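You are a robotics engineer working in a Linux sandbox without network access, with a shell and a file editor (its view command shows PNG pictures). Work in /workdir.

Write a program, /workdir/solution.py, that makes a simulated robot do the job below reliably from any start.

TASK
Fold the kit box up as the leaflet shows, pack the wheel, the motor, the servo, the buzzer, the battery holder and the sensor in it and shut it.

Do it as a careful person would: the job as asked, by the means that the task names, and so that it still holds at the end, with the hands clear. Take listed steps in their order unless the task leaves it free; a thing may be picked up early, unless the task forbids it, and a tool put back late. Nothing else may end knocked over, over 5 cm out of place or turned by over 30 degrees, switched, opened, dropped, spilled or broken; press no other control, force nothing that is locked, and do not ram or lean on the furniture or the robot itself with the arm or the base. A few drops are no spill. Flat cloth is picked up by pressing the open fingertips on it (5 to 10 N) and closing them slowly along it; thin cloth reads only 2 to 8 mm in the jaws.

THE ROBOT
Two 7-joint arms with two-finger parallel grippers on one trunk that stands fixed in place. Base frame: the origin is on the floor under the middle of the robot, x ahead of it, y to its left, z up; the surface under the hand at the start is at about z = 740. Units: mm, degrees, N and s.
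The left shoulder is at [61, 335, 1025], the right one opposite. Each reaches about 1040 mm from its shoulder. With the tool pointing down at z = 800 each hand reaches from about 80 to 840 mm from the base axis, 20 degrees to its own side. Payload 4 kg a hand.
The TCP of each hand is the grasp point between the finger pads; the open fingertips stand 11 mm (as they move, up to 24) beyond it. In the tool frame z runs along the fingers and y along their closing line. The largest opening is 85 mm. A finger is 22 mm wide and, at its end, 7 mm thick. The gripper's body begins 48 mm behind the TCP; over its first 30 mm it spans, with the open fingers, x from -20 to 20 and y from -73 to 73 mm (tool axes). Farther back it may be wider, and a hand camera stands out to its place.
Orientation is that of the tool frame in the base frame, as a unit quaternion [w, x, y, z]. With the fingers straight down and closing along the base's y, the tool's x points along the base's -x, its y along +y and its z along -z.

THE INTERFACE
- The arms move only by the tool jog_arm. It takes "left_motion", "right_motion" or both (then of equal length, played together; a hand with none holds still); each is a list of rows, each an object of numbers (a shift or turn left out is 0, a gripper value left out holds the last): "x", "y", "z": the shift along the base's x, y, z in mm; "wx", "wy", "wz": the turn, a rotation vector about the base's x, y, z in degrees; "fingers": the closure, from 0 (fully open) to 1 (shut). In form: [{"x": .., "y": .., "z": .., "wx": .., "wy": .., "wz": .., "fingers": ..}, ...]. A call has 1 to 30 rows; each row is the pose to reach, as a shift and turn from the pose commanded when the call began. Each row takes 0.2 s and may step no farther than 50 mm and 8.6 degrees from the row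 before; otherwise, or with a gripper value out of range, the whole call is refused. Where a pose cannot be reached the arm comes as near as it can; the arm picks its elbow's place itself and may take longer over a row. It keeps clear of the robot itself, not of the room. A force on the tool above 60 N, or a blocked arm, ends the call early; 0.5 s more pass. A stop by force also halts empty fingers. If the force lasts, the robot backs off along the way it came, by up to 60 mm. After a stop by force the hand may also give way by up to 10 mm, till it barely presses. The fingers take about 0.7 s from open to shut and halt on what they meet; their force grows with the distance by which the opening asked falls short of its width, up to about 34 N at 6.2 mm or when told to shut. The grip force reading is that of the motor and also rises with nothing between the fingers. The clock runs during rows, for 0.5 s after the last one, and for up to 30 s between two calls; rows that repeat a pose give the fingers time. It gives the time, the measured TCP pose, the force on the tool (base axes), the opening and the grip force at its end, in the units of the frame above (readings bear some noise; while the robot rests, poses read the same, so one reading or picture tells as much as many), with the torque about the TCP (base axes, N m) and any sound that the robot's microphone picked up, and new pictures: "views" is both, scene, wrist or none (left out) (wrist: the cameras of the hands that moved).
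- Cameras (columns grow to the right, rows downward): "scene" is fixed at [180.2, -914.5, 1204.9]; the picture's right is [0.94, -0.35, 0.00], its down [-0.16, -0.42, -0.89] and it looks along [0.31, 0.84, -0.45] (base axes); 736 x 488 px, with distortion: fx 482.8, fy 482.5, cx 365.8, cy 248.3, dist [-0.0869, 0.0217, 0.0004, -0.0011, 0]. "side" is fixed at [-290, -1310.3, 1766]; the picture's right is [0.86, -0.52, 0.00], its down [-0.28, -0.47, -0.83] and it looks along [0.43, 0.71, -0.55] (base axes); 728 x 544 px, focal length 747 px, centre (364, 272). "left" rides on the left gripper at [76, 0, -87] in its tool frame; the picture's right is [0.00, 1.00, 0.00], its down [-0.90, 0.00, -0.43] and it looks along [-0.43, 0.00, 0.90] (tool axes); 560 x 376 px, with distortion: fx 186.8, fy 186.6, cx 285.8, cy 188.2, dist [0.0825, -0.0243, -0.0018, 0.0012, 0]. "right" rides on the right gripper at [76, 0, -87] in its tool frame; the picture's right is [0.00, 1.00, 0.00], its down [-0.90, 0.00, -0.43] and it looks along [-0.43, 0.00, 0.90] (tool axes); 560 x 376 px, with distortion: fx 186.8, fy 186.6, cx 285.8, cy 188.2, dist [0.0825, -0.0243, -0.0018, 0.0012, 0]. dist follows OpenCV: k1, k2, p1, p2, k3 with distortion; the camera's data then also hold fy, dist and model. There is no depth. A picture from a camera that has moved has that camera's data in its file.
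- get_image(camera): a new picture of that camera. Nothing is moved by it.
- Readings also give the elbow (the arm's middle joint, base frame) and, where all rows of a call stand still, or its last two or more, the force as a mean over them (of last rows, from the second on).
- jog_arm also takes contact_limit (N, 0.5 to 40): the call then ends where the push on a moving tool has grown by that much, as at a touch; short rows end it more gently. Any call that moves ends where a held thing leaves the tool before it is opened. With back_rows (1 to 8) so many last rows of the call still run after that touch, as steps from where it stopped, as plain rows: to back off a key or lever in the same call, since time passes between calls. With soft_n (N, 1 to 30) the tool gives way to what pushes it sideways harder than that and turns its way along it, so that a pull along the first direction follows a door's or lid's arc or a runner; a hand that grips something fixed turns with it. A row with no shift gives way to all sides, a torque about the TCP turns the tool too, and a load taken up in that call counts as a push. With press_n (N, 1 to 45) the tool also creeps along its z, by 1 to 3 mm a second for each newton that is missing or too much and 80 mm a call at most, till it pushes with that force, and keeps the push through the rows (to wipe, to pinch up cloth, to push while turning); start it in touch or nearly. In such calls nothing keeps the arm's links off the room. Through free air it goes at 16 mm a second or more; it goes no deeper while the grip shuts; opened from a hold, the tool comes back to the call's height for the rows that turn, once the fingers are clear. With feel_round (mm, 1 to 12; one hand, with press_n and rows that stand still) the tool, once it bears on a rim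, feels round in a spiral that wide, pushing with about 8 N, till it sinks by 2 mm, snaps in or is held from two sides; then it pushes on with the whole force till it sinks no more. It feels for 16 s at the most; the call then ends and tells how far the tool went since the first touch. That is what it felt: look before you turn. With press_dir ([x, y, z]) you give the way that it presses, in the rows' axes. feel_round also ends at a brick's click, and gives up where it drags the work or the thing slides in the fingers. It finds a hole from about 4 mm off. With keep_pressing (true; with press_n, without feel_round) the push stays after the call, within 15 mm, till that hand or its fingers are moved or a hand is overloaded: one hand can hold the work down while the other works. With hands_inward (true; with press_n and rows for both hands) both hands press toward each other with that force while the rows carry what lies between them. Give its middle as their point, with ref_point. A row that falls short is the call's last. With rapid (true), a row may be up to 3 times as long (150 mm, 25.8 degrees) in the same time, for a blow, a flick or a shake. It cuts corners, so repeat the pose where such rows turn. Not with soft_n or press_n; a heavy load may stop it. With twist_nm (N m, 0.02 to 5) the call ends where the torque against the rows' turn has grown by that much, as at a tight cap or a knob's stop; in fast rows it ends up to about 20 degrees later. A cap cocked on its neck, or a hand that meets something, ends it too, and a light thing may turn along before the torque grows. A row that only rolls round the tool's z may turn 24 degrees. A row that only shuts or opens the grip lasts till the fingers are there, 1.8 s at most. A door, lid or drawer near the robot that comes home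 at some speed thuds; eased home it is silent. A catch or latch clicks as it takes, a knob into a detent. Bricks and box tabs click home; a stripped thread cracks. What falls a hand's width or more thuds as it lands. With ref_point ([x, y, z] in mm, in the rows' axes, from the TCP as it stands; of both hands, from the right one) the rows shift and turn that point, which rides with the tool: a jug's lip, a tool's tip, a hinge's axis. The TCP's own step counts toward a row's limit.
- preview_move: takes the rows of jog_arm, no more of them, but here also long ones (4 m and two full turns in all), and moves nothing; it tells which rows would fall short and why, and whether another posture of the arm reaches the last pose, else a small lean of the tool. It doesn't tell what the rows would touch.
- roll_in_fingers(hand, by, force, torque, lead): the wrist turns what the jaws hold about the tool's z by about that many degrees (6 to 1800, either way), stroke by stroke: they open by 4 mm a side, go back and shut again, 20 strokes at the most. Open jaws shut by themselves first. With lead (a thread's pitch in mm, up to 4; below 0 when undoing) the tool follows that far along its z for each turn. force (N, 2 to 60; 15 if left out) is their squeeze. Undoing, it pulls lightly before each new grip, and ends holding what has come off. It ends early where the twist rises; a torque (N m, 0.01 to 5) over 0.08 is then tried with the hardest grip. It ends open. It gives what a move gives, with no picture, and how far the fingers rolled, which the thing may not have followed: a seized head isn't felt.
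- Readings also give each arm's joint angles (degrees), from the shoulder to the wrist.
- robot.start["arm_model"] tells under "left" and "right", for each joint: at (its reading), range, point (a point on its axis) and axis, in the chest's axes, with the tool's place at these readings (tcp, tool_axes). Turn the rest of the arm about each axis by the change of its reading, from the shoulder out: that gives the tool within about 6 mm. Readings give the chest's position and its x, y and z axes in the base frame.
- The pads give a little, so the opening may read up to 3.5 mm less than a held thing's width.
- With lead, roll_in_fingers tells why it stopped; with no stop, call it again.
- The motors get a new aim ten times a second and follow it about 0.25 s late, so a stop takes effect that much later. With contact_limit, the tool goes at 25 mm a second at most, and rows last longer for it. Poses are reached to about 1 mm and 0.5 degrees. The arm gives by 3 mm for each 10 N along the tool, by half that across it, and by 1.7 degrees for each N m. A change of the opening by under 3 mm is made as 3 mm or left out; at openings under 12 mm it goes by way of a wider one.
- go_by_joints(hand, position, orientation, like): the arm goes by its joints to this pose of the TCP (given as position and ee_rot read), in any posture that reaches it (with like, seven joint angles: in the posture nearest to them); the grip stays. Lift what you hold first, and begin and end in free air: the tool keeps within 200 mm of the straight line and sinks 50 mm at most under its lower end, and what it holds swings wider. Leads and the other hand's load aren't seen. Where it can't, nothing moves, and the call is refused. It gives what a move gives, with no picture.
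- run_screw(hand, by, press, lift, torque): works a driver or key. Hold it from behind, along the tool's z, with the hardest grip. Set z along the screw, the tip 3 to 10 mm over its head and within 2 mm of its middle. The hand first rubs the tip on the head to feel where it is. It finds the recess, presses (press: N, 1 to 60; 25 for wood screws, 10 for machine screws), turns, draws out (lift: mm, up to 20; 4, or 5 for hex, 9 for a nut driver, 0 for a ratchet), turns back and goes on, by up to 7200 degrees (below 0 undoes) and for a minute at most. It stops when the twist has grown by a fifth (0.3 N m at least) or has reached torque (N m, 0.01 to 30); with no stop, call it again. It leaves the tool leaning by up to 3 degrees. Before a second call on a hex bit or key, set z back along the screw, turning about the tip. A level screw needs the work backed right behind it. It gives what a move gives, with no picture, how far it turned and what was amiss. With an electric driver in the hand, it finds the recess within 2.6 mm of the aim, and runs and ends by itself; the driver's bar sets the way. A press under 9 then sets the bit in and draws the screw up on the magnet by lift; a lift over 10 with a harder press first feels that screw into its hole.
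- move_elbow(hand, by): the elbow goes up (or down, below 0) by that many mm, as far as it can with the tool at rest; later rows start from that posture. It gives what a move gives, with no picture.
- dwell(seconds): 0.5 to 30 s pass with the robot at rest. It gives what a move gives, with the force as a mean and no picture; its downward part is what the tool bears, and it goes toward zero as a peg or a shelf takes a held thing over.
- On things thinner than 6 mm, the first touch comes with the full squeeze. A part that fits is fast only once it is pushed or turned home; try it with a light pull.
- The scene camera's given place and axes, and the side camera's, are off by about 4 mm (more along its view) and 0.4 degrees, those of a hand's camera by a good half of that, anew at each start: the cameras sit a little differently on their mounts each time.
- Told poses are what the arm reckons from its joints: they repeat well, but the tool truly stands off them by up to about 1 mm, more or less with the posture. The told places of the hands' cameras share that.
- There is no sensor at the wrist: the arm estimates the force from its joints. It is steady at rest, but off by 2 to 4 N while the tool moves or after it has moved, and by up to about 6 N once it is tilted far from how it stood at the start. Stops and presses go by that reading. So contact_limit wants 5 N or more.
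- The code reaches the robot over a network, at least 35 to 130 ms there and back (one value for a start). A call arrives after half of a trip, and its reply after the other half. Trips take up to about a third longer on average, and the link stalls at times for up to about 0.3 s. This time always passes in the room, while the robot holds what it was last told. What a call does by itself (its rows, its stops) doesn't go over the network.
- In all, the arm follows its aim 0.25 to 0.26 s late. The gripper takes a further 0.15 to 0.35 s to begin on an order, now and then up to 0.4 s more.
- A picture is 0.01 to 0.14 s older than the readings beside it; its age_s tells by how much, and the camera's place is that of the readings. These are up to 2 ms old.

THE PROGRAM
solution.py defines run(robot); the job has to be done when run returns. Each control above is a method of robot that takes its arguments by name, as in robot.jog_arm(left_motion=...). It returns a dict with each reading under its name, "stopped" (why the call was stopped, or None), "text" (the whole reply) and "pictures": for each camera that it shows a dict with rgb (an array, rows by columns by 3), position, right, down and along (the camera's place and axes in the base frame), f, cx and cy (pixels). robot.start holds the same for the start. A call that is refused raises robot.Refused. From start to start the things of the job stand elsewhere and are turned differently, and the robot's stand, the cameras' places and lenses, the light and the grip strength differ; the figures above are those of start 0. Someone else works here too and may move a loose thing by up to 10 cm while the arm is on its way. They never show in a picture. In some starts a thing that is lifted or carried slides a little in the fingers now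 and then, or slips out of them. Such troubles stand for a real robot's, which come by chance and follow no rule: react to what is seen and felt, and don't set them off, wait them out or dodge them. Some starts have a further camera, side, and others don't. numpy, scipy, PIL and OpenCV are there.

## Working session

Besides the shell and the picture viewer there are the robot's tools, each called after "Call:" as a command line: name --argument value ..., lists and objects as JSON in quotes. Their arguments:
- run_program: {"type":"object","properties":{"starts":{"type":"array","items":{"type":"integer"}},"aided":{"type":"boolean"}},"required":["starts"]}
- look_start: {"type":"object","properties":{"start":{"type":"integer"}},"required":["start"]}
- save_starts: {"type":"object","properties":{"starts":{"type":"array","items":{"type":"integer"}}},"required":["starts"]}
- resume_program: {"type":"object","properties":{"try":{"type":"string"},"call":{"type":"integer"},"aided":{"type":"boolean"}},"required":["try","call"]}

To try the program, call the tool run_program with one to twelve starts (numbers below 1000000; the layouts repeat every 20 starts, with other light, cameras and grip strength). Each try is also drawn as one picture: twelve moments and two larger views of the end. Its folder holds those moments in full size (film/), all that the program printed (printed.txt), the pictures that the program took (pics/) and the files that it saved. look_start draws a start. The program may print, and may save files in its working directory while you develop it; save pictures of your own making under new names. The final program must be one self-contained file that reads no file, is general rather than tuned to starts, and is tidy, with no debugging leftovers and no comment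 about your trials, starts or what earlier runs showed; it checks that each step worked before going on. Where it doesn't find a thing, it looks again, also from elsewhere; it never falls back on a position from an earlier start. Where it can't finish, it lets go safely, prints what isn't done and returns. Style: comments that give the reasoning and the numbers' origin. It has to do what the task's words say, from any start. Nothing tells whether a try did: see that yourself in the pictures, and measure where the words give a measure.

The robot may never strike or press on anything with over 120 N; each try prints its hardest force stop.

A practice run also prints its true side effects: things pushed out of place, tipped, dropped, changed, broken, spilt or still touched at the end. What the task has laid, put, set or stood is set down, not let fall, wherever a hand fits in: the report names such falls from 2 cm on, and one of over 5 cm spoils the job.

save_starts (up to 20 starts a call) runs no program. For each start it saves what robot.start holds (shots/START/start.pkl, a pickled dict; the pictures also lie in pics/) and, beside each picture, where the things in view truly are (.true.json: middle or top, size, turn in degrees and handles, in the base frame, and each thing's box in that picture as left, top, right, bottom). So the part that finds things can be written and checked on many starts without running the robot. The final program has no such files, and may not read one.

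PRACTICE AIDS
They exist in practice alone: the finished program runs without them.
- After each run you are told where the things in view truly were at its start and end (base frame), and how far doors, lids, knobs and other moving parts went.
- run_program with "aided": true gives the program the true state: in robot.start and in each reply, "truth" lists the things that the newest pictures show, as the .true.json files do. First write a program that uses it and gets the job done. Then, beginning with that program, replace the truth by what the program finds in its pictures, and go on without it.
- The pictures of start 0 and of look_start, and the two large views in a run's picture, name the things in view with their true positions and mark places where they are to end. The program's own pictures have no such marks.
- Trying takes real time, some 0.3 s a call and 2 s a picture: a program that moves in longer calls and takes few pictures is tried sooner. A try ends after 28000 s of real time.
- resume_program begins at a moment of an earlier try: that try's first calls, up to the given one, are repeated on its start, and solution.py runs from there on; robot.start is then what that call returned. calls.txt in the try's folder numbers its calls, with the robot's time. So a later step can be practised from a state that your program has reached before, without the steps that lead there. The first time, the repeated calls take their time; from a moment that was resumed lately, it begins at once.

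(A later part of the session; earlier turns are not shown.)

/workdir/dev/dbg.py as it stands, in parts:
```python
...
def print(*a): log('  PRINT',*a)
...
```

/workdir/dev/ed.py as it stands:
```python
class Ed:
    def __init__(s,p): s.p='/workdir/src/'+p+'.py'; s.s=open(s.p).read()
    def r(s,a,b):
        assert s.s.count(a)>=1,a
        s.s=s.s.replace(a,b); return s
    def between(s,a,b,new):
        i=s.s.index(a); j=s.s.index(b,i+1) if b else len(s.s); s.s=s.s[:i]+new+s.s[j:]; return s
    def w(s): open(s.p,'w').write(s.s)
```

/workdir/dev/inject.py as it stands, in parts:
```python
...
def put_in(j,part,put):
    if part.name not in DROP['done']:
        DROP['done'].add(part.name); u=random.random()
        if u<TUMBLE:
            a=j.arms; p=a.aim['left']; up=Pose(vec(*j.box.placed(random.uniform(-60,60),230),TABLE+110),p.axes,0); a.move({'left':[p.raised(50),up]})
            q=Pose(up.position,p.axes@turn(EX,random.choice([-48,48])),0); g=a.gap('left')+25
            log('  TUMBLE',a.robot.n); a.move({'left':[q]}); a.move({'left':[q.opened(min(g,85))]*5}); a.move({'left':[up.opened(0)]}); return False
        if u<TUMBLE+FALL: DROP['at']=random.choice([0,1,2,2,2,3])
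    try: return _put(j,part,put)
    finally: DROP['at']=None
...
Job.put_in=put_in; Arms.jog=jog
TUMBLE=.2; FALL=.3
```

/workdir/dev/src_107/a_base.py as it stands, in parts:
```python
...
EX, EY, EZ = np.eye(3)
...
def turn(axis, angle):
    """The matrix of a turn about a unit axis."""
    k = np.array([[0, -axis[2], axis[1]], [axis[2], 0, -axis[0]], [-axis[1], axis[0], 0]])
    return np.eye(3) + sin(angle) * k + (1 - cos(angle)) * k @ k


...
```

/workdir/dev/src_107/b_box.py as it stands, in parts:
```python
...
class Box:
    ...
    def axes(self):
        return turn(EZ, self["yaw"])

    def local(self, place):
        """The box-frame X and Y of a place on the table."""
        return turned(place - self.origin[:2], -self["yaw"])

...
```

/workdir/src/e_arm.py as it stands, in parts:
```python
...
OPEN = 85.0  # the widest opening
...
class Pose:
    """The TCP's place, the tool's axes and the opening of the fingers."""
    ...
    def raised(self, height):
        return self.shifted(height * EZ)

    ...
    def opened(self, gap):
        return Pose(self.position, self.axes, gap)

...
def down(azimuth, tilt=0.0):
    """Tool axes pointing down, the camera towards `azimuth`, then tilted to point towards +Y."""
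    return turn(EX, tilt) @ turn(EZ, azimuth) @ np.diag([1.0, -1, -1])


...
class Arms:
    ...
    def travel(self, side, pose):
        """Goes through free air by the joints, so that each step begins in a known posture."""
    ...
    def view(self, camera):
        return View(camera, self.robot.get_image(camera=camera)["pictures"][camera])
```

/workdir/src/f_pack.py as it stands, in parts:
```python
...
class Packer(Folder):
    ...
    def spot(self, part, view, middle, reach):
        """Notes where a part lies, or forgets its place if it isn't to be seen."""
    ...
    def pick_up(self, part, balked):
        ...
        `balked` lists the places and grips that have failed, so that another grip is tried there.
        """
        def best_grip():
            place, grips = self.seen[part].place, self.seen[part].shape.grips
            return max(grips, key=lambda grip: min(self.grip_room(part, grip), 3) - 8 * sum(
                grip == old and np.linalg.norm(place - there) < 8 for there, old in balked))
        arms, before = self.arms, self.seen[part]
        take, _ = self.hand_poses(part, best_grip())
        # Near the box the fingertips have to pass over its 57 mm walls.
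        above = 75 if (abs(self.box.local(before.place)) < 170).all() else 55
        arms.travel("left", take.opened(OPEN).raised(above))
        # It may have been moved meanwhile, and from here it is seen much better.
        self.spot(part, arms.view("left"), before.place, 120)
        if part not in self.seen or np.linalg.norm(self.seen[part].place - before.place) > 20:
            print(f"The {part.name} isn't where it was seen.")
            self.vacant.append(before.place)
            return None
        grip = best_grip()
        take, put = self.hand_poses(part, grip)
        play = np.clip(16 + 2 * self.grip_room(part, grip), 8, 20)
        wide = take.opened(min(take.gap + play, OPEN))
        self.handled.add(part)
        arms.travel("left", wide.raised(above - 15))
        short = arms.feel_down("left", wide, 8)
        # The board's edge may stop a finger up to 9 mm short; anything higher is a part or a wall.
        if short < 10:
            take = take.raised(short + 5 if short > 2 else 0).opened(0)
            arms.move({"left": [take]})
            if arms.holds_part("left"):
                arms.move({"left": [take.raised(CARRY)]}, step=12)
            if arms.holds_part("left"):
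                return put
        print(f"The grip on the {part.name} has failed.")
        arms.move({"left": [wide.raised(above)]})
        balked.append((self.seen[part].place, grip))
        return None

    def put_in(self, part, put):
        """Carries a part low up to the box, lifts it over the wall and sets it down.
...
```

View /tmp/t.png

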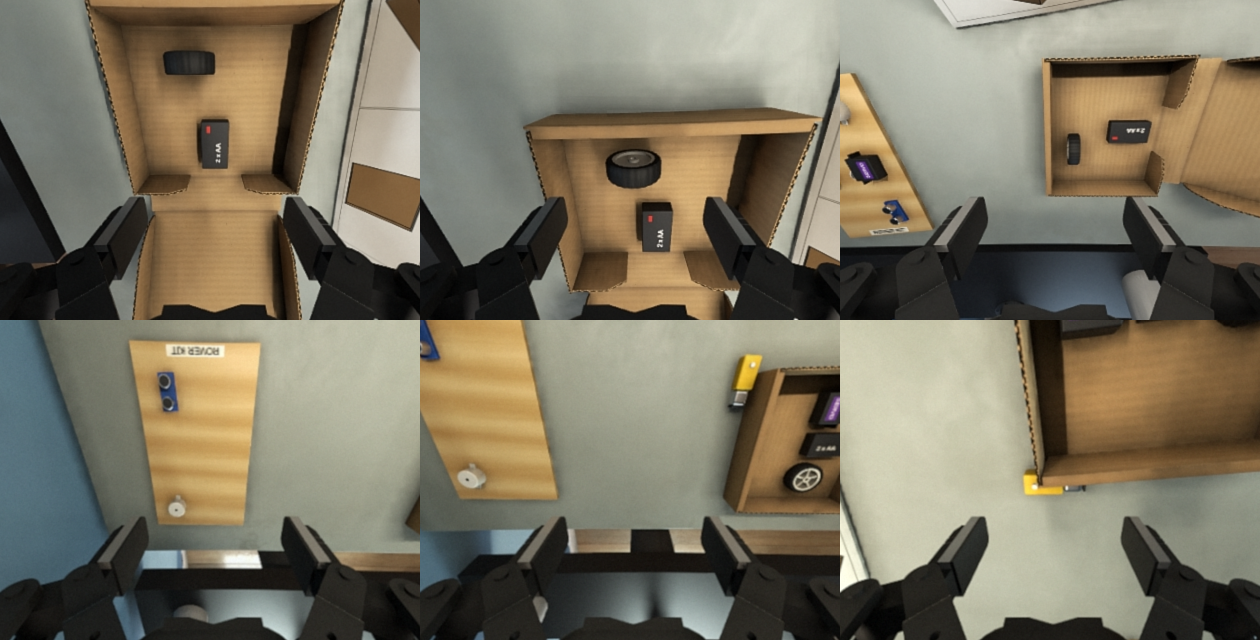

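```bash
cd /workdir && python3 - <<'E'
import sys; sys.path.insert(0,'dev')
from ed import Ed
e=Ed('f_pack')
e.between('''        # Near the box the fingertips have''','''        grip = best_grip()
        take, put''','''        # Near the box the fingertips have to pass over its 57 mm walls.
        near_box = (abs(self.box.local(before.place)) < 170).all()
        above = 75 if near_box else 55
        arms.travel("left", take.opened(OPEN).raised(above))
        # It may have been moved meanwhile, and from here it is seen much better.
        self.spot(part, arms.view("left"), before.place, 120)
        if near_box:
            # From here a wall may hide it; then the grip has to tell.
            self.seen.setdefault(part, before)
        if part not in self.seen or np.linalg.norm(self.seen[part].place - before.place) > 20:
            print(f"The {part.name} isn't where it was seen.")
            self.vacant.append(before.place)
            return None
''')
e.r('''        balked.append((self.seen[part].place, grip))
''','''        balked.append((self.seen[part].place, grip))
        if self.seen[part] is before:
            self.vacant.append(self.seen.pop(part).place)
''')
e.w()
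s=open('dev/inject.py').read()
s=s.replace("q=Pose(up.position,p.axes@turn(EX,random.choice([-48,48])),0)","q=Pose(up.position,turn(EX,-50)@down(0),0); a.travel('left',Pose(up.position,down(0),0)); up=a.aim['left']")
s=s.replace("TUMBLE=.2; FALL=.3","TUMBLE=.15; FALL=.45").replace("random.choice([0,1,2,2,2,3])","random.choice([0,0,1,2,2,2])")
open('dev/inject.py','w').write(s)
E
sed -n '/    def spot/,/    def look_in_box/p;/    def pick_up/,/    def put_in/p' src/f_pack.py; for d in runs/107_*; do grep -n "left the tool" $d/calls.txt | tail -3 | cut -c1-200; done | head; head -c 600 runs/107_start12101/calls.txt
```

```text
    def spot(self, part, view, middle, reach):
        """Notes where a part lies, or forgets its place if it isn't to be seen."""
        seek = partial(spot_part, view=view, mount=self.mounts["left"], middle=middle, reach=reach,
                       box=self.box)
        found, last = [seek(part)], self.seen.pop(part, None)
        if part in self.handled and found[0].merit < 0.15:
            # It may have tumbled.  Its plain sides are like bits of the others, so skip those.
            taken = [seen.place for seen in self.seen.values()] + self.vacant
            found += [seek(part.rolled(angle), taken=taken) for angle in (90, 180, 270)]

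        def merit(seen):
            # A second sighting at the same place needs less likeness.
            return seen.merit + 0.08 * bool(last and np.linalg.norm(seen.place - last.place) < 12)
        if max(map(merit, found)) > 0:
            self.seen[part] = max(found, key=merit)

    def look_in_box(self, parts):
    def pick_up(self, part, balked):
        """Returns the pose to set the part down in, or None if it isn't in the fingers.

        `balked` lists the places and grips that have failed, so that another grip is tried there.
        """
        def best_grip():
            place, grips = self.seen[part].place, self.seen[part].shape.grips
            return max(grips, key=lambda grip: min(self.grip_room(part, grip), 3) - 8 * sum(
                grip == old and np.linalg.norm(place - there) < 8 for there, old in balked))
        arms, before = self.arms, self.seen[part]
        take, _ = self.hand_poses(part, best_grip())
        # Near the box the fingertips have to pass over its 57 mm walls.
        near_box = (abs(self.box.local(before.place)) < 170).all()
        above = 75 if near_box else 55
        arms.travel("left", take.opened(OPEN).raised(above))
        # It may have been moved meanwhile, and from here it is seen much better.
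        self.spot(part, arms.view("left"), before.place, 120)
        if near_box:
            # From here a wall may hide it; then the grip has to tell.
            self.seen.setdefault(part, before)
        if part not in self.seen or np.linalg.norm(self.seen[part].place - before.place) > 20:
            print(f"The {part.name} isn't where it was seen.")
            self.vacant.append(before.place)
            return None
        grip = best_grip()
        take, put = self.hand_poses(part, grip)
        play = np.clip(16 + 2 * self.grip_room(part, grip), 8, 20)
        wide = take.opened(min(take.gap + play, OPEN))
        self.handled.add(part)
        arms.travel("left", wide.raised(above - 15))
        short = arms.feel_down("left", wide, 8)
        # The board's edge may stop a finger up to 9 mm short; anything higher is a part or a wall.
        if short < 10:
            take = take.raised(short + 5 if short > 2 else 0).opened(0)
            arms.move({"left": [take]})
            if arms.holds_part("left"):
                arms.move({"left": [take.raised(CARRY)]}, step=12)
            if arms.holds_part("left"):
                return put
        print(f"The grip on the {part.name} has failed.")
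        arms.move({"left": [wide.raised(above)]})
        balked.append((self.seen[part].place, grip))
        if self.seen[part] is before:
            self.vacant.append(self.seen.pop(part).place)
        return None

    def put_in(self, part, put):
1 0.1 s get_image
2 13.0 s go_by_joints
3 13.9 s jog_arm
4 14.0 s get_image
5 18.8 s go_by_joints
6 19.6 s jog_arm
7 19.8 s get_image
8 25.0 s go_by_joints
9 25.9 s jog_arm
10 26.0 s get_image
11 28.6 s go_by_joints
12 29.4 s jog_arm
13 29.5 s get_image
14 43.8 s go_by_joints
15 44.8 s jog_arm
16 44.9 s get_image
17 53.4 s go_by_joints
18 54.2 s jog_arm
19 54.3 s get_image
20 54.6 s get_image
21 57.4 s go_by_joints
22 58.7 s jog_arm
23 61.3 s go_by_joints
24 62.6 s jog_arm
25 64.0 s jog_arm
26 66.3 s jog_arm
27 69.5 s jog_arm
28 70.5 s jog_arm
29 71.6 s jog_arm
30 72.6 s jog_arm
31 75.1 s go_b
```

```bash
cd /workdir && ./mkd && cat dev/inject.py >> solution.py && python3 -m py_compile solution.py
```

```text
(no output)
```

Call:
run_program --starts '[540,542,544,546,548,551,554,557]' --aided true

```text
start 540: the program ran to its end; ended at 1575 s after 596 calls; force stops 0; side effects: none; picture: runs/110_start540/film.png
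truly, at the start (base frame, mm): kit box middle [449.0, -160.0, 741.0], turned 172.0 degrees; wheel middle [654.0, 232.0, 758.0], turned -113.0 degrees; kit box inside top [449.0, -162.0, 743.0], turned 172.0 degrees; motor middle [569.0, 267.0, 760.0], turned -21.0 degrees; servo middle [537.0, 194.0, 759.0], turned -26.0 degrees; buzzer middle [620.0, 155.0, 758.0], turned -28.0 degrees; battery holder middle [481.0, 305.0, 758.0], turned -25.0 degrees; sensor middle [449.0, 232.0, 758.0], turned -20.0 degrees; kit box front wall middle [465.0, -43.0, 741.0], turned to -0.0 degrees (shut 90.0, open 0.0); kit box wall top middle [469.0, -13.0, 741.0], turned to -0.0 degrees (shut 90.0, open 0.0); kit box inner wall middle [473.0, 16.0, 741.0], turned to -0.0 degrees (shut 90.0, open 0.0); kit box right front ear middle [343.0, -27.0, 741.0], turned to -0.0 degrees (shut 90.0, open 0.0); kit box right side middle [327.0, -144.0, 741.0], turned to 0.0 degrees (shut 90.0, open 0.0); kit box left front ear middle [586.0, -60.0, 741.0], turned to -0.0 degrees (shut 90.0, open 0.0); kit box left side middle [571.0, -177.0, 741.0], turned to 0.0 degrees (shut 90.0, open 0.0); goods board middle [545.0, 233.0, 744.0], turned -113.0 degrees
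truly, at the end (base frame, mm): kit box middle [465.0, -193.0, 741.0], turned 179.0 degrees; wheel middle [410.0, -217.0, 752.0], turned -96.0 degrees; kit box inside top [465.0, -195.0, 743.0], turned 179.0 degrees; motor middle [469.0, -155.0, 754.0], turned -91.0 degrees; servo middle [509.0, -220.0, 753.0], turned 92.0 degrees; buzzer middle [425.0, -146.0, 752.0], turned 8.0 degrees; battery holder middle [465.0, -233.0, 752.0], turned -91.0 degrees; sensor middle [513.0, -151.0, 752.0], turned -91.0 degrees; kit box right lid wing middle [374.0, -196.0, 773.0], turned to 91.7 degrees (shut 90.0, open 0.0); kit box right side middle [368.0, -192.0, 768.0], turned to 89.7 degrees (shut 90.0, open 0.0); kit box lid middle [465.0, -200.0, 794.0], turned to 92.9 degrees (shut 90.0, open 0.0); kit box right back ear middle [396.0, -281.0, 768.0], turned to 89.5 degrees (shut 90.0, open 0.0); kit box right front ear middle [399.0, -104.0, 768.0], turned to 89.6 degrees (shut 90.0, open 0.0); kit box wall top middle [466.0, -105.0, 794.0], turned to 94.2 degrees (shut 90.0, open 0.0); kit box back wall middle [463.0, -286.0, 768.0], turned to 87.7 degrees (shut 90.0, open 0.0); kit box lid flap middle [466.0, -113.0, 771.0], turned to 86.8 degrees (shut 90.0, open 0.0)
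truly, parts that move: kit box front wall turns from 90 (shut) to 0 (open) degrees: -0 at the start, -0 to 90.5 on the way, 89.5 at the end; kit box wall top turns from 90 (shut) to 0 (open) degrees: -0 at the start, -0 to 98.2 on the way, 94.2 at the end; kit box inner wall turns from 90 (shut) to 0 (open) degrees: -0 at the start, -0.5 to 108.8 on the way, 85 at the end; kit box right front ear turns from 90 (shut) to 0 (open) degrees: -0 at the start, -32.6 to 155.5 on the way, 89.6 at the end; kit box right side turns from 90 (shut) to 0 (open) degrees: 0 at the start, 0 to 148 on the way, 89.7 at the end; kit box left front ear turns from 90 (shut) to 0 (open) degrees: -0 at the start, -55.3 to 156.9 on the way, 89.6 at the end; kit box left side turns from 90 (shut) to 0 (open) degrees: 0 at the start, 0 to 154 on the way, 89.8 at the end; kit box back wall turns from 90 (shut) to 0 (open) degrees: -0 at the start, -0 to 90.5 on the way, 87.7 at the end

start 542: the program ran to its end; ended at 1411 s after 573 calls; force stops 0; side effects: kit battery was dropped, not set down; battery holder was let fall 7 cm into its place; picture: runs/110_start542/film.png
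truly, at the start (base frame, mm): kit box middle [467.0, -45.0, 741.0], turned 165.0 degrees; wheel middle [394.0, 265.0, 758.0], turned 97.0 degrees; kit box inside top [467.0, -47.0, 743.0], turned 165.0 degrees; motor middle [484.0, 279.0, 760.0], turned -171.0 degrees; servo middle [475.0, 357.0, 759.0], turned -176.0 degrees; buzzer middle [383.0, 348.0, 758.0], turned -178.0 degrees; battery holder middle [580.0, 291.0, 758.0], turned -175.0 degrees; sensor middle [570.0, 370.0, 758.0], turned -170.0 degrees; kit box right side middle [349.0, -13.0, 741.0], turned to 0.0 degrees (shut 90.0, open 0.0); kit box right front ear middle [380.0, 101.0, 741.0], turned to -0.0 degrees (shut 90.0, open 0.0); kit box front wall middle [499.0, 69.0, 741.0], turned to -0.0 degrees (shut 90.0, open 0.0); kit box wall top middle [507.0, 97.0, 741.0], turned to -0.0 degrees (shut 90.0, open 0.0); kit box right back ear middle [318.0, -126.0, 741.0], turned to 0.0 degrees (shut 90.0, open 0.0); kit box inner wall middle [515.0, 126.0, 741.0], turned to -0.0 degrees (shut 90.0, open 0.0); kit box back wall middle [436.0, -159.0, 741.0], turned to -0.0 degrees (shut 90.0, open 0.0); kit box left side middle [586.0, -78.0, 741.0], turned to 0.0 degrees (shut 90.0, open 0.0)
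truly, at the end (base frame, mm): kit box middle [458.0, -194.0, 741.0], turned -180.0 degrees; wheel middle [404.0, -218.0, 752.0], turned -48.0 degrees; kit box inside top [458.0, -196.0, 743.0], turned -180.0 degrees; motor middle [462.0, -156.0, 754.0], turned 90.0 degrees; servo middle [512.0, -220.0, 753.0], turned -180.0 degrees; buzzer middle [416.0, -149.0, 752.0], turned 87.0 degrees; battery holder middle [458.0, -233.0, 752.0], turned 89.0 degrees; sensor middle [506.0, -149.0, 752.0], turned 90.0 degrees; kit box right lid wing middle [365.0, -198.0, 774.0], turned to 88.0 degrees (shut 90.0, open 0.0); kit box right side middle [361.0, -195.0, 768.0], turned to 89.4 degrees (shut 90.0, open 0.0); kit box lid middle [458.0, -201.0, 795.0], turned to 92.3 degrees (shut 90.0, open 0.0); kit box right back ear middle [391.0, -283.0, 768.0], turned to 89.5 degrees (shut 90.0, open 0.0); kit box back wall middle [458.0, -287.0, 768.0], turned to 87.6 degrees (shut 90.0, open 0.0); kit box right front ear middle [390.0, -106.0, 768.0], turned to 89.6 degrees (shut 90.0, open 0.0); kit box wall top middle [457.0, -106.0, 794.0], turned to 91.9 degrees (shut 90.0, open 0.0); kit box lid flap middle [457.0, -114.0, 773.0], turned to 87.4 degrees (shut 90.0, open 0.0)
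truly, parts that move: kit box right side turns from 90 (shut) to 0 (open) degrees: 0 at the start, 0 to 146.8 on the way, 89.4 at the end; kit box right front ear turns from 90 (shut) to 0 (open) degrees: -0 at the start, -27.9 to 155.7 on the way, 89.6 at the end; kit box front wall turns from 90 (shut) to 0 (open) degrees: -0 at the start, -0 to 90.5 on the way, 89.5 at the end; kit box wall top turns from 90 (shut) to 0 (open) degrees: -0 at the start, -0.5 to 98.4 on the way, 91.9 at the end; kit box right back ear turns from 90 (shut) to 0 (open) degrees: 0 at the start, -27.9 to 155.7 on the way, 89.5 at the end; kit box inner wall turns from 90 (shut) to 0 (open) degrees: -0 at the start, -1.1 to 108.9 on the way, 87.3 at the end; kit box back wall turns from 90 (shut) to 0 (open) degrees: -0 at the start, -0 to 90.5 on the way, 87.6 at the end; kit box left side turns from 90 (shut) to 0 (open) degrees: 0 at the start, 0 to 153.4 on the way, 89.5 at the end

start 544: the program ran to its end; ended at 1414 s after 539 calls; force stops 0; side effects: kit motor was dropped, not set down; motor was let fall 6 cm into its place; picture: runs/110_start544/film.png
truly, at the start (base frame, mm): kit box middle [517.0, -138.0, 741.0], turned 178.0 degrees; wheel middle [622.0, 240.0, 758.0], turned -112.0 degrees; kit box inside top [517.0, -139.0, 743.0], turned 178.0 degrees; motor middle [536.0, 271.0, 760.0], turned -20.0 degrees; servo middle [507.0, 198.0, 759.0], turned -25.0 degrees; buzzer middle [591.0, 162.0, 758.0], turned -27.0 degrees; battery holder middle [446.0, 307.0, 758.0], turned -24.0 degrees; sensor middle [417.0, 232.0, 758.0], turned -19.0 degrees; kit box right front ear middle [398.0, -17.0, 741.0], turned to -0.0 degrees (shut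 90.0, open 0.0); kit box front wall middle [521.0, -19.0, 741.0], turned to -0.0 degrees (shut 90.0, open 0.0); kit box wall top middle [522.0, 10.0, 741.0], turned to -0.0 degrees (shut 90.0, open 0.0); kit box inner wall middle [523.0, 40.0, 741.0], turned to -0.0 degrees (shut 90.0, open 0.0); kit box right side middle [394.0, -134.0, 741.0], turned to 0.0 degrees (shut 90.0, open 0.0); kit box left front ear middle [644.0, -24.0, 741.0], turned to -0.0 degrees (shut 90.0, open 0.0); goods board middle [513.0, 237.0, 744.0], turned -112.0 degrees; kit box left side middle [640.0, -141.0, 741.0], turned to 0.0 degrees (shut 90.0, open 0.0)
truly, at the end (base frame, mm): kit box middle [457.0, -198.0, 741.0], turned 180.0 degrees; wheel middle [402.0, -223.0, 752.0], turned 144.0 degrees; kit box inside top [457.0, -200.0, 743.0], turned 180.0 degrees; motor middle [499.0, -93.0, 751.0], turned 1.0 degrees; servo middle [509.0, -225.0, 753.0], turned 1.0 degrees; buzzer middle [591.0, 162.0, 758.0], turned -27.0 degrees; battery holder middle [455.0, -236.0, 752.0], turned -90.0 degrees; sensor middle [417.0, 232.0, 758.0], turned -19.0 degrees; kit box wall top middle [457.0, -110.0, 794.0], turned to 93.7 degrees (shut 90.0, open 0.0); kit box left front ear middle [524.0, -110.0, 768.0], turned to 89.6 degrees (shut 90.0, open 0.0); kit box front wall middle [457.0, -107.0, 768.0], turned to 89.5 degrees (shut 90.0, open 0.0); kit box inner wall middle [457.0, -114.0, 768.0], turned to 85.5 degrees (shut 90.0, open 0.0); kit box right front ear middle [390.0, -110.0, 768.0], turned to 89.6 degrees (shut 90.0, open 0.0); kit box left side middle [553.0, -199.0, 768.0], turned to 89.7 degrees (shut 90.0, open 0.0); kit box right side middle [360.0, -198.0, 768.0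], turned to 89.7 degrees (shut 90.0, open 0.0); kit box left back ear middle [524.0, -287.0, 768.0], turned to 90.0 degrees (shut 90.0, open 0.0)
truly, parts that move: kit box right front ear turns from 90 (shut) to 0 (open) degrees: -0 at the start, -31.7 to 156.2 on the way, 89.6 at the end; kit box front wall turns from 90 (shut) to 0 (open) degrees: -0 at the start, -0 to 90.6 on the way, 89.5 at the end; kit box wall top turns from 90 (shut) to 0 (open) degrees: -0 at the start, -0.6 to 98.4 on the way, 93.7 at the end; kit box inner wall turns from 90 (shut) to 0 (open) degrees: -0 at the start, -0.9 to 109 on the way, 85.5 at the end; kit box right side turns from 90 (shut) to 0 (open) degrees: 0 at the start, 0 to 147.8 on the way, 89.7 at the end; kit box left front ear turns from 90 (shut) to 0 (open) degrees: -0 at the start, -43.6 to 156.4 on the way, 89.6 at the end; kit box left side turns from 90 (shut) to 0 (open) degrees: 0 at the start, 0 to 150.8 on the way, 89.7 at the end; kit box back wall turns from 90 (shut) to 0 (open) degrees: -0 at the start, -0 to 14.6 on the way, 14.6 at the end

start 546: the program ran to its end; ended at 1411 s after 570 calls; force stops 0; side effects: kit battery was dropped, not set down; battery holder was let fall 8 cm into its place; picture: runs/110_start546/film.png
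truly, at the start (base frame, mm): kit box middle [454.0, -112.0, 741.0], turned -158.0 degrees; wheel middle [541.0, 137.0, 758.0], turned 157.0 degrees; kit box inside top [454.0, -113.0, 743.0], turned -158.0 degrees; motor middle [575.0, 222.0, 760.0], turned -111.0 degrees; servo middle [503.0, 254.0, 759.0], turned -116.0 degrees; buzzer middle [464.0, 171.0, 758.0], turned -118.0 degrees; battery holder middle [614.0, 310.0, 758.0], turned -115.0 degrees; sensor middle [540.0, 342.0, 758.0], turned -110.0 degrees; kit box front wall middle [410.0, -2.0, 741.0], turned to -0.0 degrees (shut 90.0, open 0.0); kit box wall top middle [398.0, 26.0, 741.0], turned to -0.0 degrees (shut 90.0, open 0.0); kit box left side middle [568.0, -66.0, 741.0], turned to 0.0 degrees (shut 90.0, open 0.0); kit box left front ear middle [524.0, 43.0, 741.0], turned to -0.0 degrees (shut 90.0, open 0.0); kit box inner wall middle [387.0, 53.0, 741.0], turned to -0.0 degrees (shut 90.0, open 0.0); kit box right side middle [339.0, -158.0, 741.0], turned to 0.0 degrees (shut 90.0, open 0.0); kit box right front ear middle [296.0, -48.0, 741.0], turned to -0.0 degrees (shut 90.0, open 0.0); goods board middle [542.0, 246.0, 744.0], turned 157.0 degrees
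truly, at the end (base frame, mm): kit box middle [459.0, -197.0, 741.0], turned 180.0 degrees; wheel middle [405.0, -221.0, 752.0], turned 144.0 degrees; kit box inside top [459.0, -199.0, 743.0], turned 180.0 degrees; motor middle [464.0, -159.0, 754.0], turned -91.0 degrees; servo middle [512.0, -224.0, 753.0], turned 179.0 degrees; buzzer middle [418.0, -151.0, 752.0], turned -90.0 degrees; sensor middle [506.0, -155.0, 752.0], turned -91.0 degrees; kit box right lid wing middle [367.0, -200.0, 773.0], turned to 89.2 degrees (shut 90.0, open 0.0); kit box right side middle [363.0, -196.0, 768.0], turned to 89.7 degrees (shut 90.0, open 0.0); kit box lid middle [459.0, -204.0, 794.0], turned to 92.9 degrees (shut 90.0, open 0.0); kit box right back ear middle [391.0, -285.0, 768.0], turned to 89.5 degrees (shut 90.0, open 0.0); kit box right front ear middle [393.0, -108.0, 768.0], turned to 89.6 degrees (shut 90.0, open 0.0); kit box back wall middle [459.0, -290.0, 768.0], turned to 87.6 degrees (shut 90.0, open 0.0); kit box wall top middle [460.0, -108.0, 794.0], turned to 94.2 degrees (shut 90.0, open 0.0); kit box lid flap middle [460.0, -117.0, 771.0], turned to 86.9 degrees (shut 90.0, open 0.0); kit box inner wall middle [460.0, -112.0, 768.0], turned to 85.0 degrees (shut 90.0, open 0.0)
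truly, parts that move: kit box front wall turns from 90 (shut) to 0 (open) degrees: -0 at the start, -0 to 90.6 on the way, 89.5 at the end; kit box wall top turns from 90 (shut) to 0 (open) degrees: -0 at the start, -0.3 to 98.3 on the way, 94.2 at the end; kit box left side turns from 90 (shut) to 0 (open) degrees: 0 at the start, 0 to 152.8 on the way, 89.9 at the end; kit box left front ear turns from 90 (shut) to 0 (open) degrees: -0 at the start, -51 to 156.8 on the way, 89.6 at the end; kit box inner wall turns from 90 (shut) to 0 (open) degrees: -0 at the start, -1.3 to 108.6 on the way, 85 at the end; kit box right side turns from 90 (shut) to 0 (open) degrees: 0 at the start, 0 to 148.4 on the way, 89.7 at the end; kit box right front ear turns from 90 (shut) to 0 (open) degrees: -0 at the start, -34.1 to 155.9 on the way, 89.6 at the end; kit box back wall turns from 90 (shut) to 0 (open) degrees: -0 at the start, -0 to 90.5 on the way, 87.6 at the end

start 548: the program ran to its end; ended at 1948 s after 647 calls; force stops 0; side effects: none; picture: runs/110_start548/film.png
truly, at the start (base frame, mm): kit box middle [527.0, -113.0, 741.0], turned -175.0 degrees; wheel middle [414.0, 268.0, 758.0], turned 69.0 degrees; kit box inside top [527.0, -115.0, 743.0], turned -175.0 degrees; motor middle [500.0, 237.0, 760.0], turned 161.0 degrees; servo middle [528.0, 311.0, 759.0], turned 156.0 degrees; buzzer middle [443.0, 346.0, 758.0], turned 154.0 degrees; battery holder middle [590.0, 203.0, 758.0], turned 157.0 degrees; sensor middle [618.0, 278.0, 758.0], turned 162.0 degrees; goods board middle [522.0, 272.0, 744.0], turned 69.0 degrees; kit box right side middle [405.0, -123.0, 741.0], turned to 0.0 degrees (shut 90.0, open 0.0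); kit box right front ear middle [395.0, -6.0, 741.0], turned to -0.0 degrees (shut 90.0, open 0.0); kit box front wall middle [518.0, 5.0, 741.0], turned to -0.0 degrees (shut 90.0, open 0.0); kit box wall top middle [515.0, 35.0, 741.0], turned to -0.0 degrees (shut 90.0, open 0.0); kit box right back ear middle [414.0, -240.0, 741.0], turned to 0.0 degrees (shut 90.0, open 0.0); kit box back wall middle [537.0, -231.0, 741.0], turned to -0.0 degrees (shut 90.0, open 0.0); kit box inner wall middle [513.0, 64.0, 741.0], turned to -0.0 degrees (shut 90.0, open 0.0)
truly, at the end (base frame, mm): kit box middle [459.0, -196.0, 741.0], turned -180.0 degrees; wheel middle [400.0, -212.0, 752.0], turned -36.0 degrees; kit box inside top [459.0, -198.0, 743.0], turned -180.0 degrees; motor middle [461.0, -161.0, 754.0], turned 90.0 degrees; servo middle [515.0, -222.0, 764.0], turned -179.0 degrees; buzzer middle [417.0, -153.0, 752.0], turned 80.0 degrees; battery holder middle [458.0, -237.0, 752.0], turned 180.0 degrees; sensor middle [506.0, -154.0, 752.0], turned -90.0 degrees; kit box right lid wing middle [368.0, -200.0, 773.0], turned to 91.3 degrees (shut 90.0, open 0.0); kit box right side middle [363.0, -196.0, 768.0], turned to 89.8 degrees (shut 90.0, open 0.0); kit box lid middle [459.0, -203.0, 794.0], turned to 93.0 degrees (shut 90.0, open 0.0); kit box right back ear middle [392.0, -285.0, 768.0], turned to 89.5 degrees (shut 90.0, open 0.0); kit box back wall middle [459.0, -289.0, 768.0], turned to 87.7 degrees (shut 90.0, open 0.0); kit box right front ear middle [392.0, -108.0, 768.0], turned to 89.6 degrees (shut 90.0, open 0.0); kit box wall top middle [459.0, -108.0, 794.0], turned to 94.2 degrees (shut 90.0, open 0.0); kit box lid flap middle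 [459.0, -116.0, 770.0], turned to 86.8 degrees (shut 90.0, open 0.0)
truly, parts that move: kit box right side turns from 90 (shut) to 0 (open) degrees: 0 at the start, 0 to 147.7 on the way, 89.8 at the end; kit box right front ear turns from 90 (shut) to 0 (open) degrees: -0 at the start, -31.4 to 156.5 on the way, 89.6 at the end; kit box front wall turns from 90 (shut) to 0 (open) degrees: -0 at the start, -0 to 90.6 on the way, 89.5 at the end; kit box wall top turns from 90 (shut) to 0 (open) degrees: -0 at the start, -0.2 to 98.4 on the way, 94.2 at the end; kit box right back ear turns from 90 (shut) to 0 (open) degrees: 0 at the start, -31.4 to 156.6 on the way, 89.5 at the end; kit box back wall turns from 90 (shut) to 0 (open) degrees: -0 at the start, -0 to 90.5 on the way, 87.7 at the end; kit box inner wall turns from 90 (shut) to 0 (open) degrees: -0 at the start, -1 to 108.5 on the way, 85.1 at the end; kit box left back ear turns from 90 (shut) to 0 (open) degrees: 0 at the start, -49.1 to 156.3 on the way, 89.5 at the end

start 551: the program ran to its end; ended at 2624 s after 818 calls; force stops 0; side effects: none; picture: runs/110_start551/film.png
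truly, at the start (base frame, mm): kit box middle [477.0, -133.0, 741.0], turned 159.0 degrees; wheel middle [500.0, 188.0, 758.0], turned 130.0 degrees; kit box inside top [476.0, -135.0, 743.0], turned 159.0 degrees; motor middle [570.0, 248.0, 760.0], turned -138.0 degrees; servo middle [519.0, 309.0, 759.0], turned -143.0 degrees; buzzer middle [447.0, 253.0, 758.0], turned -145.0 degrees; battery holder middle [644.0, 310.0, 758.0], turned -142.0 degrees; sensor middle [593.0, 371.0, 758.0], turned -137.0 degrees; kit box front wall middle [519.0, -23.0, 741.0], turned to -0.0 degrees (shut 90.0, open 0.0); kit box right front ear middle [404.0, 20.0, 741.0], turned to -0.0 degrees (shut 90.0, open 0.0); kit box wall top middle [530.0, 5.0, 741.0], turned to -0.0 degrees (shut 90.0, open 0.0); kit box right side middle [362.0, -90.0, 741.0], turned to 0.0 degrees (shut 90.0, open 0.0); kit box inner wall middle [540.0, 32.0, 741.0], turned to -0.0 degrees (shut 90.0, open 0.0); kit box left front ear middle [634.0, -67.0, 741.0], turned to -0.0 degrees (shut 90.0, open 0.0); kit box left side middle [592.0, -177.0, 741.0], turned to 0.0 degrees (shut 90.0, open 0.0); kit box back wall middle [435.0, -244.0, 741.0], turned to -0.0 degrees (shut 90.0, open 0.0)
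truly, at the end (base frame, mm): kit box middle [467.0, -195.0, 741.0], turned 177.0 degrees; wheel middle [411.0, -216.0, 752.0], turned 146.0 degrees; kit box inside top [467.0, -197.0, 743.0], turned 177.0 degrees; motor middle [473.0, -161.0, 754.0], turned 87.0 degrees; servo middle [517.0, -223.0, 753.0], turned 177.0 degrees; buzzer middle [427.0, -147.0, 752.0], turned 85.0 degrees; battery holder middle [467.0, -235.0, 752.0], turned 87.0 degrees; sensor middle [455.0, -63.0, 750.0], turned 11.0 degrees; kit box wall top middle [471.0, -107.0, 795.0], turned to 89.1 degrees (shut 90.0, open 0.0); kit box right back ear middle [395.0, -280.0, 768.0], turned to 90.0 degrees (shut 90.0, open 0.0); kit box left back ear middle [530.0, -287.0, 768.0], turned to 90.5 degrees (shut 90.0, open 0.0); kit box right side middle [370.0, -191.0, 768.0], turned to 89.1 degrees (shut 90.0, open 0.0); kit box left side middle [564.0, -200.0, 768.0], turned to 89.1 degrees (shut 90.0, open 0.0); kit box right lid wing middle [366.0, -388.0, 831.0], turned to 92.9 degrees (shut 90.0, open 0.0); kit box left lid wing middle [548.0, -397.0, 831.0], turned to 93.5 degrees (shut 90.0, open 0.0); kit box lid middle [457.0, -403.0, 813.0], turned to 24.4 degrees (shut 90.0, open 0.0)
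truly, parts that move: kit box front wall turns from 90 (shut) to 0 (open) degrees: -0 at the start, -0 to 90.6 on the way, 89.5 at the end; kit box right front ear turns from 90 (shut) to 0 (open) degrees: -0 at the start, -29.5 to 156.1 on the way, 89.6 at the end; kit box wall top turns from 90 (shut) to 0 (open) degrees: -0 at the start, -0 to 98.6 on the way, 89.1 at the end; kit box right side turns from 90 (shut) to 0 (open) degrees: 0 at the start, 0 to 147.3 on the way, 89.1 at the end; kit box inner wall turns from 90 (shut) to 0 (open) degrees: -0 at the start, -0.4 to 109.2 on the way, 90.2 at the end; kit box left front ear turns from 90 (shut) to 0 (open) degrees: -0 at the start, -35.8 to 156.2 on the way, 89.6 at the end; kit box left side turns from 90 (shut) to 0 (open) degrees: 0 at the start, 0 to 148.8 on the way, 89.1 at the end; kit box back wall turns from 90 (shut) to 0 (open) degrees: -0 at the start, -0 to 17 on the way, 16.3 at the end

start 554: the program ran to its end; ended at 1580 s after 595 calls; force stops 0; side effects: kit servo was dropped, not set down; servo was let fall 7 cm into its place; picture: runs/110_start554/film.png
truly, at the start (base frame, mm): kit box middle [441.0, -40.0, 741.0], turned -173.0 degrees; wheel middle [553.0, 321.0, 758.0], turned -144.0 degrees; kit box inside top [441.0, -41.0, 743.0], turned -173.0 degrees; motor middle [497.0, 394.0, 760.0], turned -52.0 degrees; servo middle [433.0, 348.0, 759.0], turned -57.0 degrees; buzzer middle [485.0, 272.0, 758.0], turned -59.0 degrees; battery holder middle [440.0, 472.0, 758.0], turned -56.0 degrees; sensor middle [376.0, 425.0, 758.0], turned -51.0 degrees; goods board middle [460.0, 377.0, 744.0], turned -144.0 degrees; kit box front wall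 middle [427.0, 78.0, 741.0], turned to -0.0 degrees (shut 90.0, open 0.0); kit box right front ear middle [305.0, 63.0, 741.0], turned to -0.0 degrees (shut 90.0, open 0.0); kit box wall top middle [423.0, 108.0, 741.0], turned to -0.0 degrees (shut 90.0, open 0.0); kit box inner wall middle [420.0, 137.0, 741.0], turned to -0.0 degrees (shut 90.0, open 0.0); kit box right side middle [318.0, -54.0, 741.0], turned to 0.0 degrees (shut 90.0, open 0.0); kit box left front ear middle [549.0, 92.0, 741.0], turned to -0.0 degrees (shut 90.0, open 0.0); kit box left side middle [563.0, -25.0, 741.0], turned to 0.0 degrees (shut 90.0, open 0.0)
truly, at the end (base frame, mm): kit box middle [459.0, -197.0, 741.0], turned -180.0 degrees; wheel middle [400.0, -218.0, 752.0], turned -109.0 degrees; kit box inside top [459.0, -199.0, 743.0], turned -180.0 degrees; motor middle [463.0, -158.0, 754.0], turned -89.0 degrees; servo middle [518.0, -223.0, 753.0], turned -178.0 degrees; buzzer middle [437.0, -173.0, 752.0], turned 71.0 degrees; battery holder middle [459.0, -236.0, 752.0], turned 0.0 degrees; sensor middle [506.0, -154.0, 752.0], turned -89.0 degrees; kit box right lid wing middle [368.0, -201.0, 772.0], turned to 92.7 degrees (shut 90.0, open 0.0); kit box right side middle [362.0, -198.0, 768.0], turned to 89.5 degrees (shut 90.0, open 0.0); kit box lid middle [459.0, -204.0, 793.0], turned to 93.1 degrees (shut 90.0, open 0.0); kit box right back ear middle [392.0, -286.0, 768.0], turned to 89.5 degrees (shut 90.0, open 0.0); kit box right front ear middle [391.0, -109.0, 768.0], turned to 89.6 degrees (shut 90.0, open 0.0); kit box wall top middle [458.0, -108.0, 794.0], turned to 92.6 degrees (shut 90.0, open 0.0); kit box back wall middle [460.0, -290.0, 768.0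], turned to 87.7 degrees (shut 90.0, open 0.0); kit box lid flap middle [458.0, -117.0, 770.0], turned to 86.6 degrees (shut 90.0, open 0.0)
truly, parts that move: kit box front wall turns from 90 (shut) to 0 (open) degrees: -0 at the start, -0 to 90.6 on the way, 89.5 at the end; kit box right front ear turns from 90 (shut) to 0 (open) degrees: -0 at the start, -37.7 to 156 on the way, 89.6 at the end; kit box wall top turns from 90 (shut) to 0 (open) degrees: -0 at the start, -0.1 to 98.4 on the way, 92.6 at the end; kit box inner wall turns from 90 (shut) to 0 (open) degrees: -0 at the start, -0.9 to 109 on the way, 86.6 at the end; kit box right side turns from 90 (shut) to 0 (open) degrees: 0 at the start, 0 to 149.2 on the way, 89.5 at the end; kit box left front ear turns from 90 (shut) to 0 (open) degrees: -0 at the start, -50.4 to 156.8 on the way, 89.6 at the end; kit box left side turns from 90 (shut) to 0 (open) degrees: 0 at the start, 0 to 152.6 on the way, 89.5 at the end; kit box back wall turns from 90 (shut) to 0 (open) degrees: -0 at the start, -0 to 90.5 on the way, 87.7 at the end

start 557: the program ran to its end; ended at 1379 s after 558 calls; force stops 0; side effects: none; picture: runs/110_start557/film.png
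truly, at the start (base frame, mm): kit box middle [458.0, -98.0, 741.0], turned -179.0 degrees; wheel middle [369.0, 191.0, 758.0], turned 88.0 degrees; kit box inside top [458.0, -100.0, 743.0], turned -179.0 degrees; motor middle [460.0, 190.0, 760.0], turned 180.0 degrees; servo middle [464.0, 269.0, 759.0], turned 175.0 degrees; buzzer middle [372.0, 275.0, 758.0], turned 173.0 degrees; battery holder middle [557.0, 186.0, 758.0], turned 176.0 degrees; sensor middle [560.0, 266.0, 758.0], turned -179.0 degrees; kit box left side middle [581.0, -95.0, 741.0], turned to 0.0 degrees (shut 90.0, open 0.0); kit box left back ear middle [584.0, -213.0, 741.0], turned to 0.0 degrees (shut 90.0, open 0.0); kit box back wall middle [461.0, -217.0, 741.0], turned to -0.0 degrees (shut 90.0, open 0.0); kit box left front ear middle [578.0, 22.0, 741.0], turned to -0.0 degrees (shut 90.0, open 0.0); kit box front wall middle [455.0, 20.0, 741.0], turned to -0.0 degrees (shut 90.0, open 0.0); kit box wall top middle [454.0, 50.0, 741.0], turned to -0.0 degrees (shut 90.0, open 0.0); kit box right side middle [335.0, -101.0, 741.0], turned to 0.0 degrees (shut 90.0, open 0.0); box leaflet middle [813.0, -107.0, 873.0], turned -81.0 degrees
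truly, at the end (base frame, mm): kit box middle [458.0, -189.0, 741.0], turned -180.0 degrees; wheel middle [404.0, -214.0, 752.0], turned 72.0 degrees; kit box inside top [458.0, -191.0, 743.0], turned -180.0 degrees; motor middle [462.0, -153.0, 754.0], turned 90.0 degrees; servo middle [511.0, -212.0, 753.0], turned 90.0 degrees; battery holder middle [460.0, -231.0, 752.0], turned 90.0 degrees; sensor middle [505.0, -145.0, 752.0], turned 91.0 degrees; kit box right lid wing middle [366.0, -194.0, 773.0], turned to 90.1 degrees (shut 90.0, open 0.0); kit box right side middle [361.0, -190.0, 768.0], turned to 89.6 degrees (shut 90.0, open 0.0); kit box lid middle [458.0, -196.0, 794.0], turned to 92.9 degrees (shut 90.0, open 0.0); kit box right back ear middle [391.0, -278.0, 768.0], turned to 89.5 degrees (shut 90.0, open 0.0); kit box right front ear middle [390.0, -101.0, 768.0], turned to 89.6 degrees (shut 90.0, open 0.0); kit box back wall middle [459.0, -282.0, 768.0], turned to 87.6 degrees (shut 90.0, open 0.0); kit box wall top middle [457.0, -101.0, 794.0], turned to 93.4 degrees (shut 90.0, open 0.0); kit box lid flap middle [457.0, -109.0, 771.0], turned to 86.8 degrees (shut 90.0, open 0.0); kit box inner wall middle [457.0, -104.0, 768.0], turned to 85.8 degrees (shut 90.0, open 0.0)
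truly, parts that move: kit box left side turns from 90 (shut) to 0 (open) degrees: 0 at the start, 0 to 151.6 on the way, 89.6 at the end; kit box left back ear turns from 90 (shut) to 0 (open) degrees: 0 at the start, -46.5 to 156.5 on the way, 89.5 at the end; kit box back wall turns from 90 (shut) to 0 (open) degrees: -0 at the start, -0 to 90.5 on the way, 87.6 at the end; kit box left front ear turns from 90 (shut) to 0 (open) degrees: -0 at the start, -46.6 to 156.1 on the way, 89.6 at the end; kit box front wall turns from 90 (shut) to 0 (open) degrees: -0 at the start, -0 to 90.5 on the way, 89.5 at the end; kit box wall top turns from 90 (shut) to 0 (open) degrees: -0 at the start, -0 to 97.8 on the way, 93.4 at the end; kit box right side turns from 90 (shut) to 0 (open) degrees: 0 at the start, 0 to 147.6 on the way, 89.6 at the end; kit box right back ear turns from 90 (shut) to 0 (open) degrees: 0 at the start, -30.8 to 155.8 on the way, 89.5 at the end
```

```bash
cd /workdir; F='^  File\|  look\|rolled h.* $\|elbow\|has slipped'; echo == 544; sed -n '/pack-mot/,$p' runs/110_start544/log.txt | grep -v "$F" | cut -c1-110 | head -24; tail -3 runs/110_start544/log.txt | cut -c1-150; echo == 551; sed -n '/pack-sen/,$p' runs/110_start551/log.txt | grep -v "$F" | cut -c1-110 | head -40;  tail -3 runs/110_start551/log.txt | cut -c1-150; for s in 540 542 544 546 548 551 554 557; do echo $s $(grep -c "DROP\|TUMBLE" runs/110_start$s/log.txt) $(grep -c "grip on" runs/110_start$s/log.txt) $(grep -c "isn't where" runs/110_start$s/log.txt) $(grep -c "leant" runs/110_start$s/log.txt); done
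```

```text
== 544
# pack-mot call 392 t=884 real 830
  see 395 mot r120 0.27 [538.0, 271.0] g9 err[2.1, 0.6],0 z9 tilt0
  gap 399 22.1
  TUMBLE 403
  NOTE 404 the left upper arm leant on something, up to 31 N : 
  STOP 404 stopped in row 7 (left hand): the arm was blocked (upper arm on something outside); the commanded p
  PRINT Freeing the hands: stopped in row 7 (left hand): the arm was blocked (upper arm on something outside);
  NOTE 405 the left upper arm leant on something, up to 54 N : 
  STOP 405 stopped in row 6 (left hand): the arm was blocked (upper arm on something outside); the commanded p
  short 405 87.4 limit 6
  NOTE 406 the left upper arm leant on something, up to 39 N : 
  NOTE 407 the left upper arm leant on something, up to 57 N : 
  STOP 407 stopped in row 3 (left hand): the arm was blocked (upper arm on something outside); the commanded p
  NOTE 408 the left upper arm leant on something, up to 16 N : 
  gap 408 0.0
  CHECK FAILED 411
  PRINT Not yet right: pack-mot.
  see 414 mot r120 NONE -0.21 ([499.0, -93.0, 751.0], 0) 
  PRINT The motor isn't where it was seen.
  see 417 mot r280 NONE -0.06 ([499.0, -93.0, 751.0], 0) 
  see 420 mot r280 0.23 [501.0, -93.0] g0 err[2.2, -0.4],2 z0 tilt0
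  see 423 mot r120 NONE -0.33 ([499.0, -93.0, 751.0], 0) 
  STOP 426 stopped in row 6 (left hand): the force on the tool changed by as much as was asked; the commanded 
  short 426 49.1 limit 8
  gap 533 32.6
  gap 536 11.9
  NOTE 538 right hand out of reach, approached as far as the  : row 4 (row 4: joint 6 at its end (1 is at the shoulder); short by 8.0 mm and 1.0 degre
== 551
# pack-sen call 504 t=1293 real 1378
  see 507 sen r120 0.37 [594.0, 372.0] g9 err[-0.8, -0.0],-1 z9 tilt0
  gap 511 22.1
  TUMBLE 515
  NOTE 516 the left upper arm leant on something, up to 47 N : 
  STOP 516 stopped in row 7 (left hand): the arm was blocked (upper arm on something outside); the commanded p
  PRINT Freeing the hands: stopped in row 7 (left hand): the arm was blocked (upper arm on something outside);
  NOTE 517 the left upper arm leant on something, up to 53 N : 
  STOP 517 stopped in row 5 (left hand): the arm was blocked (upper arm on something outside); the commanded p
  short 517 93.4 limit 6
  NOTE 518 the left upper arm leant on something, up to 38 N : 
  NOTE 519 the left upper arm leant on something, up to 51 N : 
  STOP 519 stopped in row 3 (left hand): the arm was blocked (upper arm on something outside); the commanded p
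  NOTE 520 the left upper arm leant on something, up to 15 N : 
  gap 520 24.1
  NOTE 522 right hand out of reach, approached as far as the  : row 1 (row 1: joint 6 at its end (1 is at the 
  CHECK FAILED 523
  PRINT Not yet right: pack-sen.
  see 526 sen r120 NONE -0.33 ([452.0, -61.0, 750.0], 104) 
  PRINT The sensor isn't where it was seen.
  see 529 sen r280 NONE -0.38 ([452.0, -61.0, 750.0], 104) 
  see 532 sen r280 NONE -0.10 ([452.0, -61.0, 750.0], 104) 
    rolled h22 0.84 [452.0, -59.0] g0 FOUND
    rolled h22 0.84 [452.0, -59.0] g0 FOUND
  see 535 sen r120 NONE -0.02 ([452.0, -61.0, 750.0], 104) 
    rolled h22 0.78 [451.0, -59.0] g0 FOUND
    rolled h22 0.78 [451.0, -59.0] g0 FOUND
  gap 539 47.9
  STOP 544 stopped in row 12 (left hand): the force on the tool changed by as much as was asked; the commanded
  short 544 47.3 limit 6
  STOP 546 stopped in row 23 (left hand): the force on the tool changed by as much as was asked; the commanded
  short 546 10.0 limit 6
  see 552 sen r100 NONE -0.12 ([451.0, -61.0, 750.0], 104) 
  see 555 sen r280 NONE -0.38 ([451.0, -61.0, 750.0], 104) 
  see 558 sen r280 NONE -0.10 ([451.0, -61.0, 750.0], 104) 
    rolled h22 0.84 [451.0, -58.0] g0 FOUND
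    rolled h22 0.84 [451.0, -58.0] g0 FOUND
  see 561 sen r120 NONE -0.02 ([451.0, -61.0, 750.0], 104) 
    rolled h22 0.78 [451.0, -58.0] g0 FOUND
    rolled h22 0.78 [451.0, -58.0] g0 FOUND
  gap 812 85.1
  gap 815 36.0
  NOTE 817 right hand out of reach, approached as far as the  : row 1 (row 1: joint 6 at its end (1 is at the shoulder); short by 11.0 mm and 1.0 degr
540 4 0 3 9
542 3 1 0 0
544 1 11 1 5
546 3 0 2 0
548 6 0 1 4
551 4 1 4 15
554 3 0 0 0
557 2 1 1 0
```

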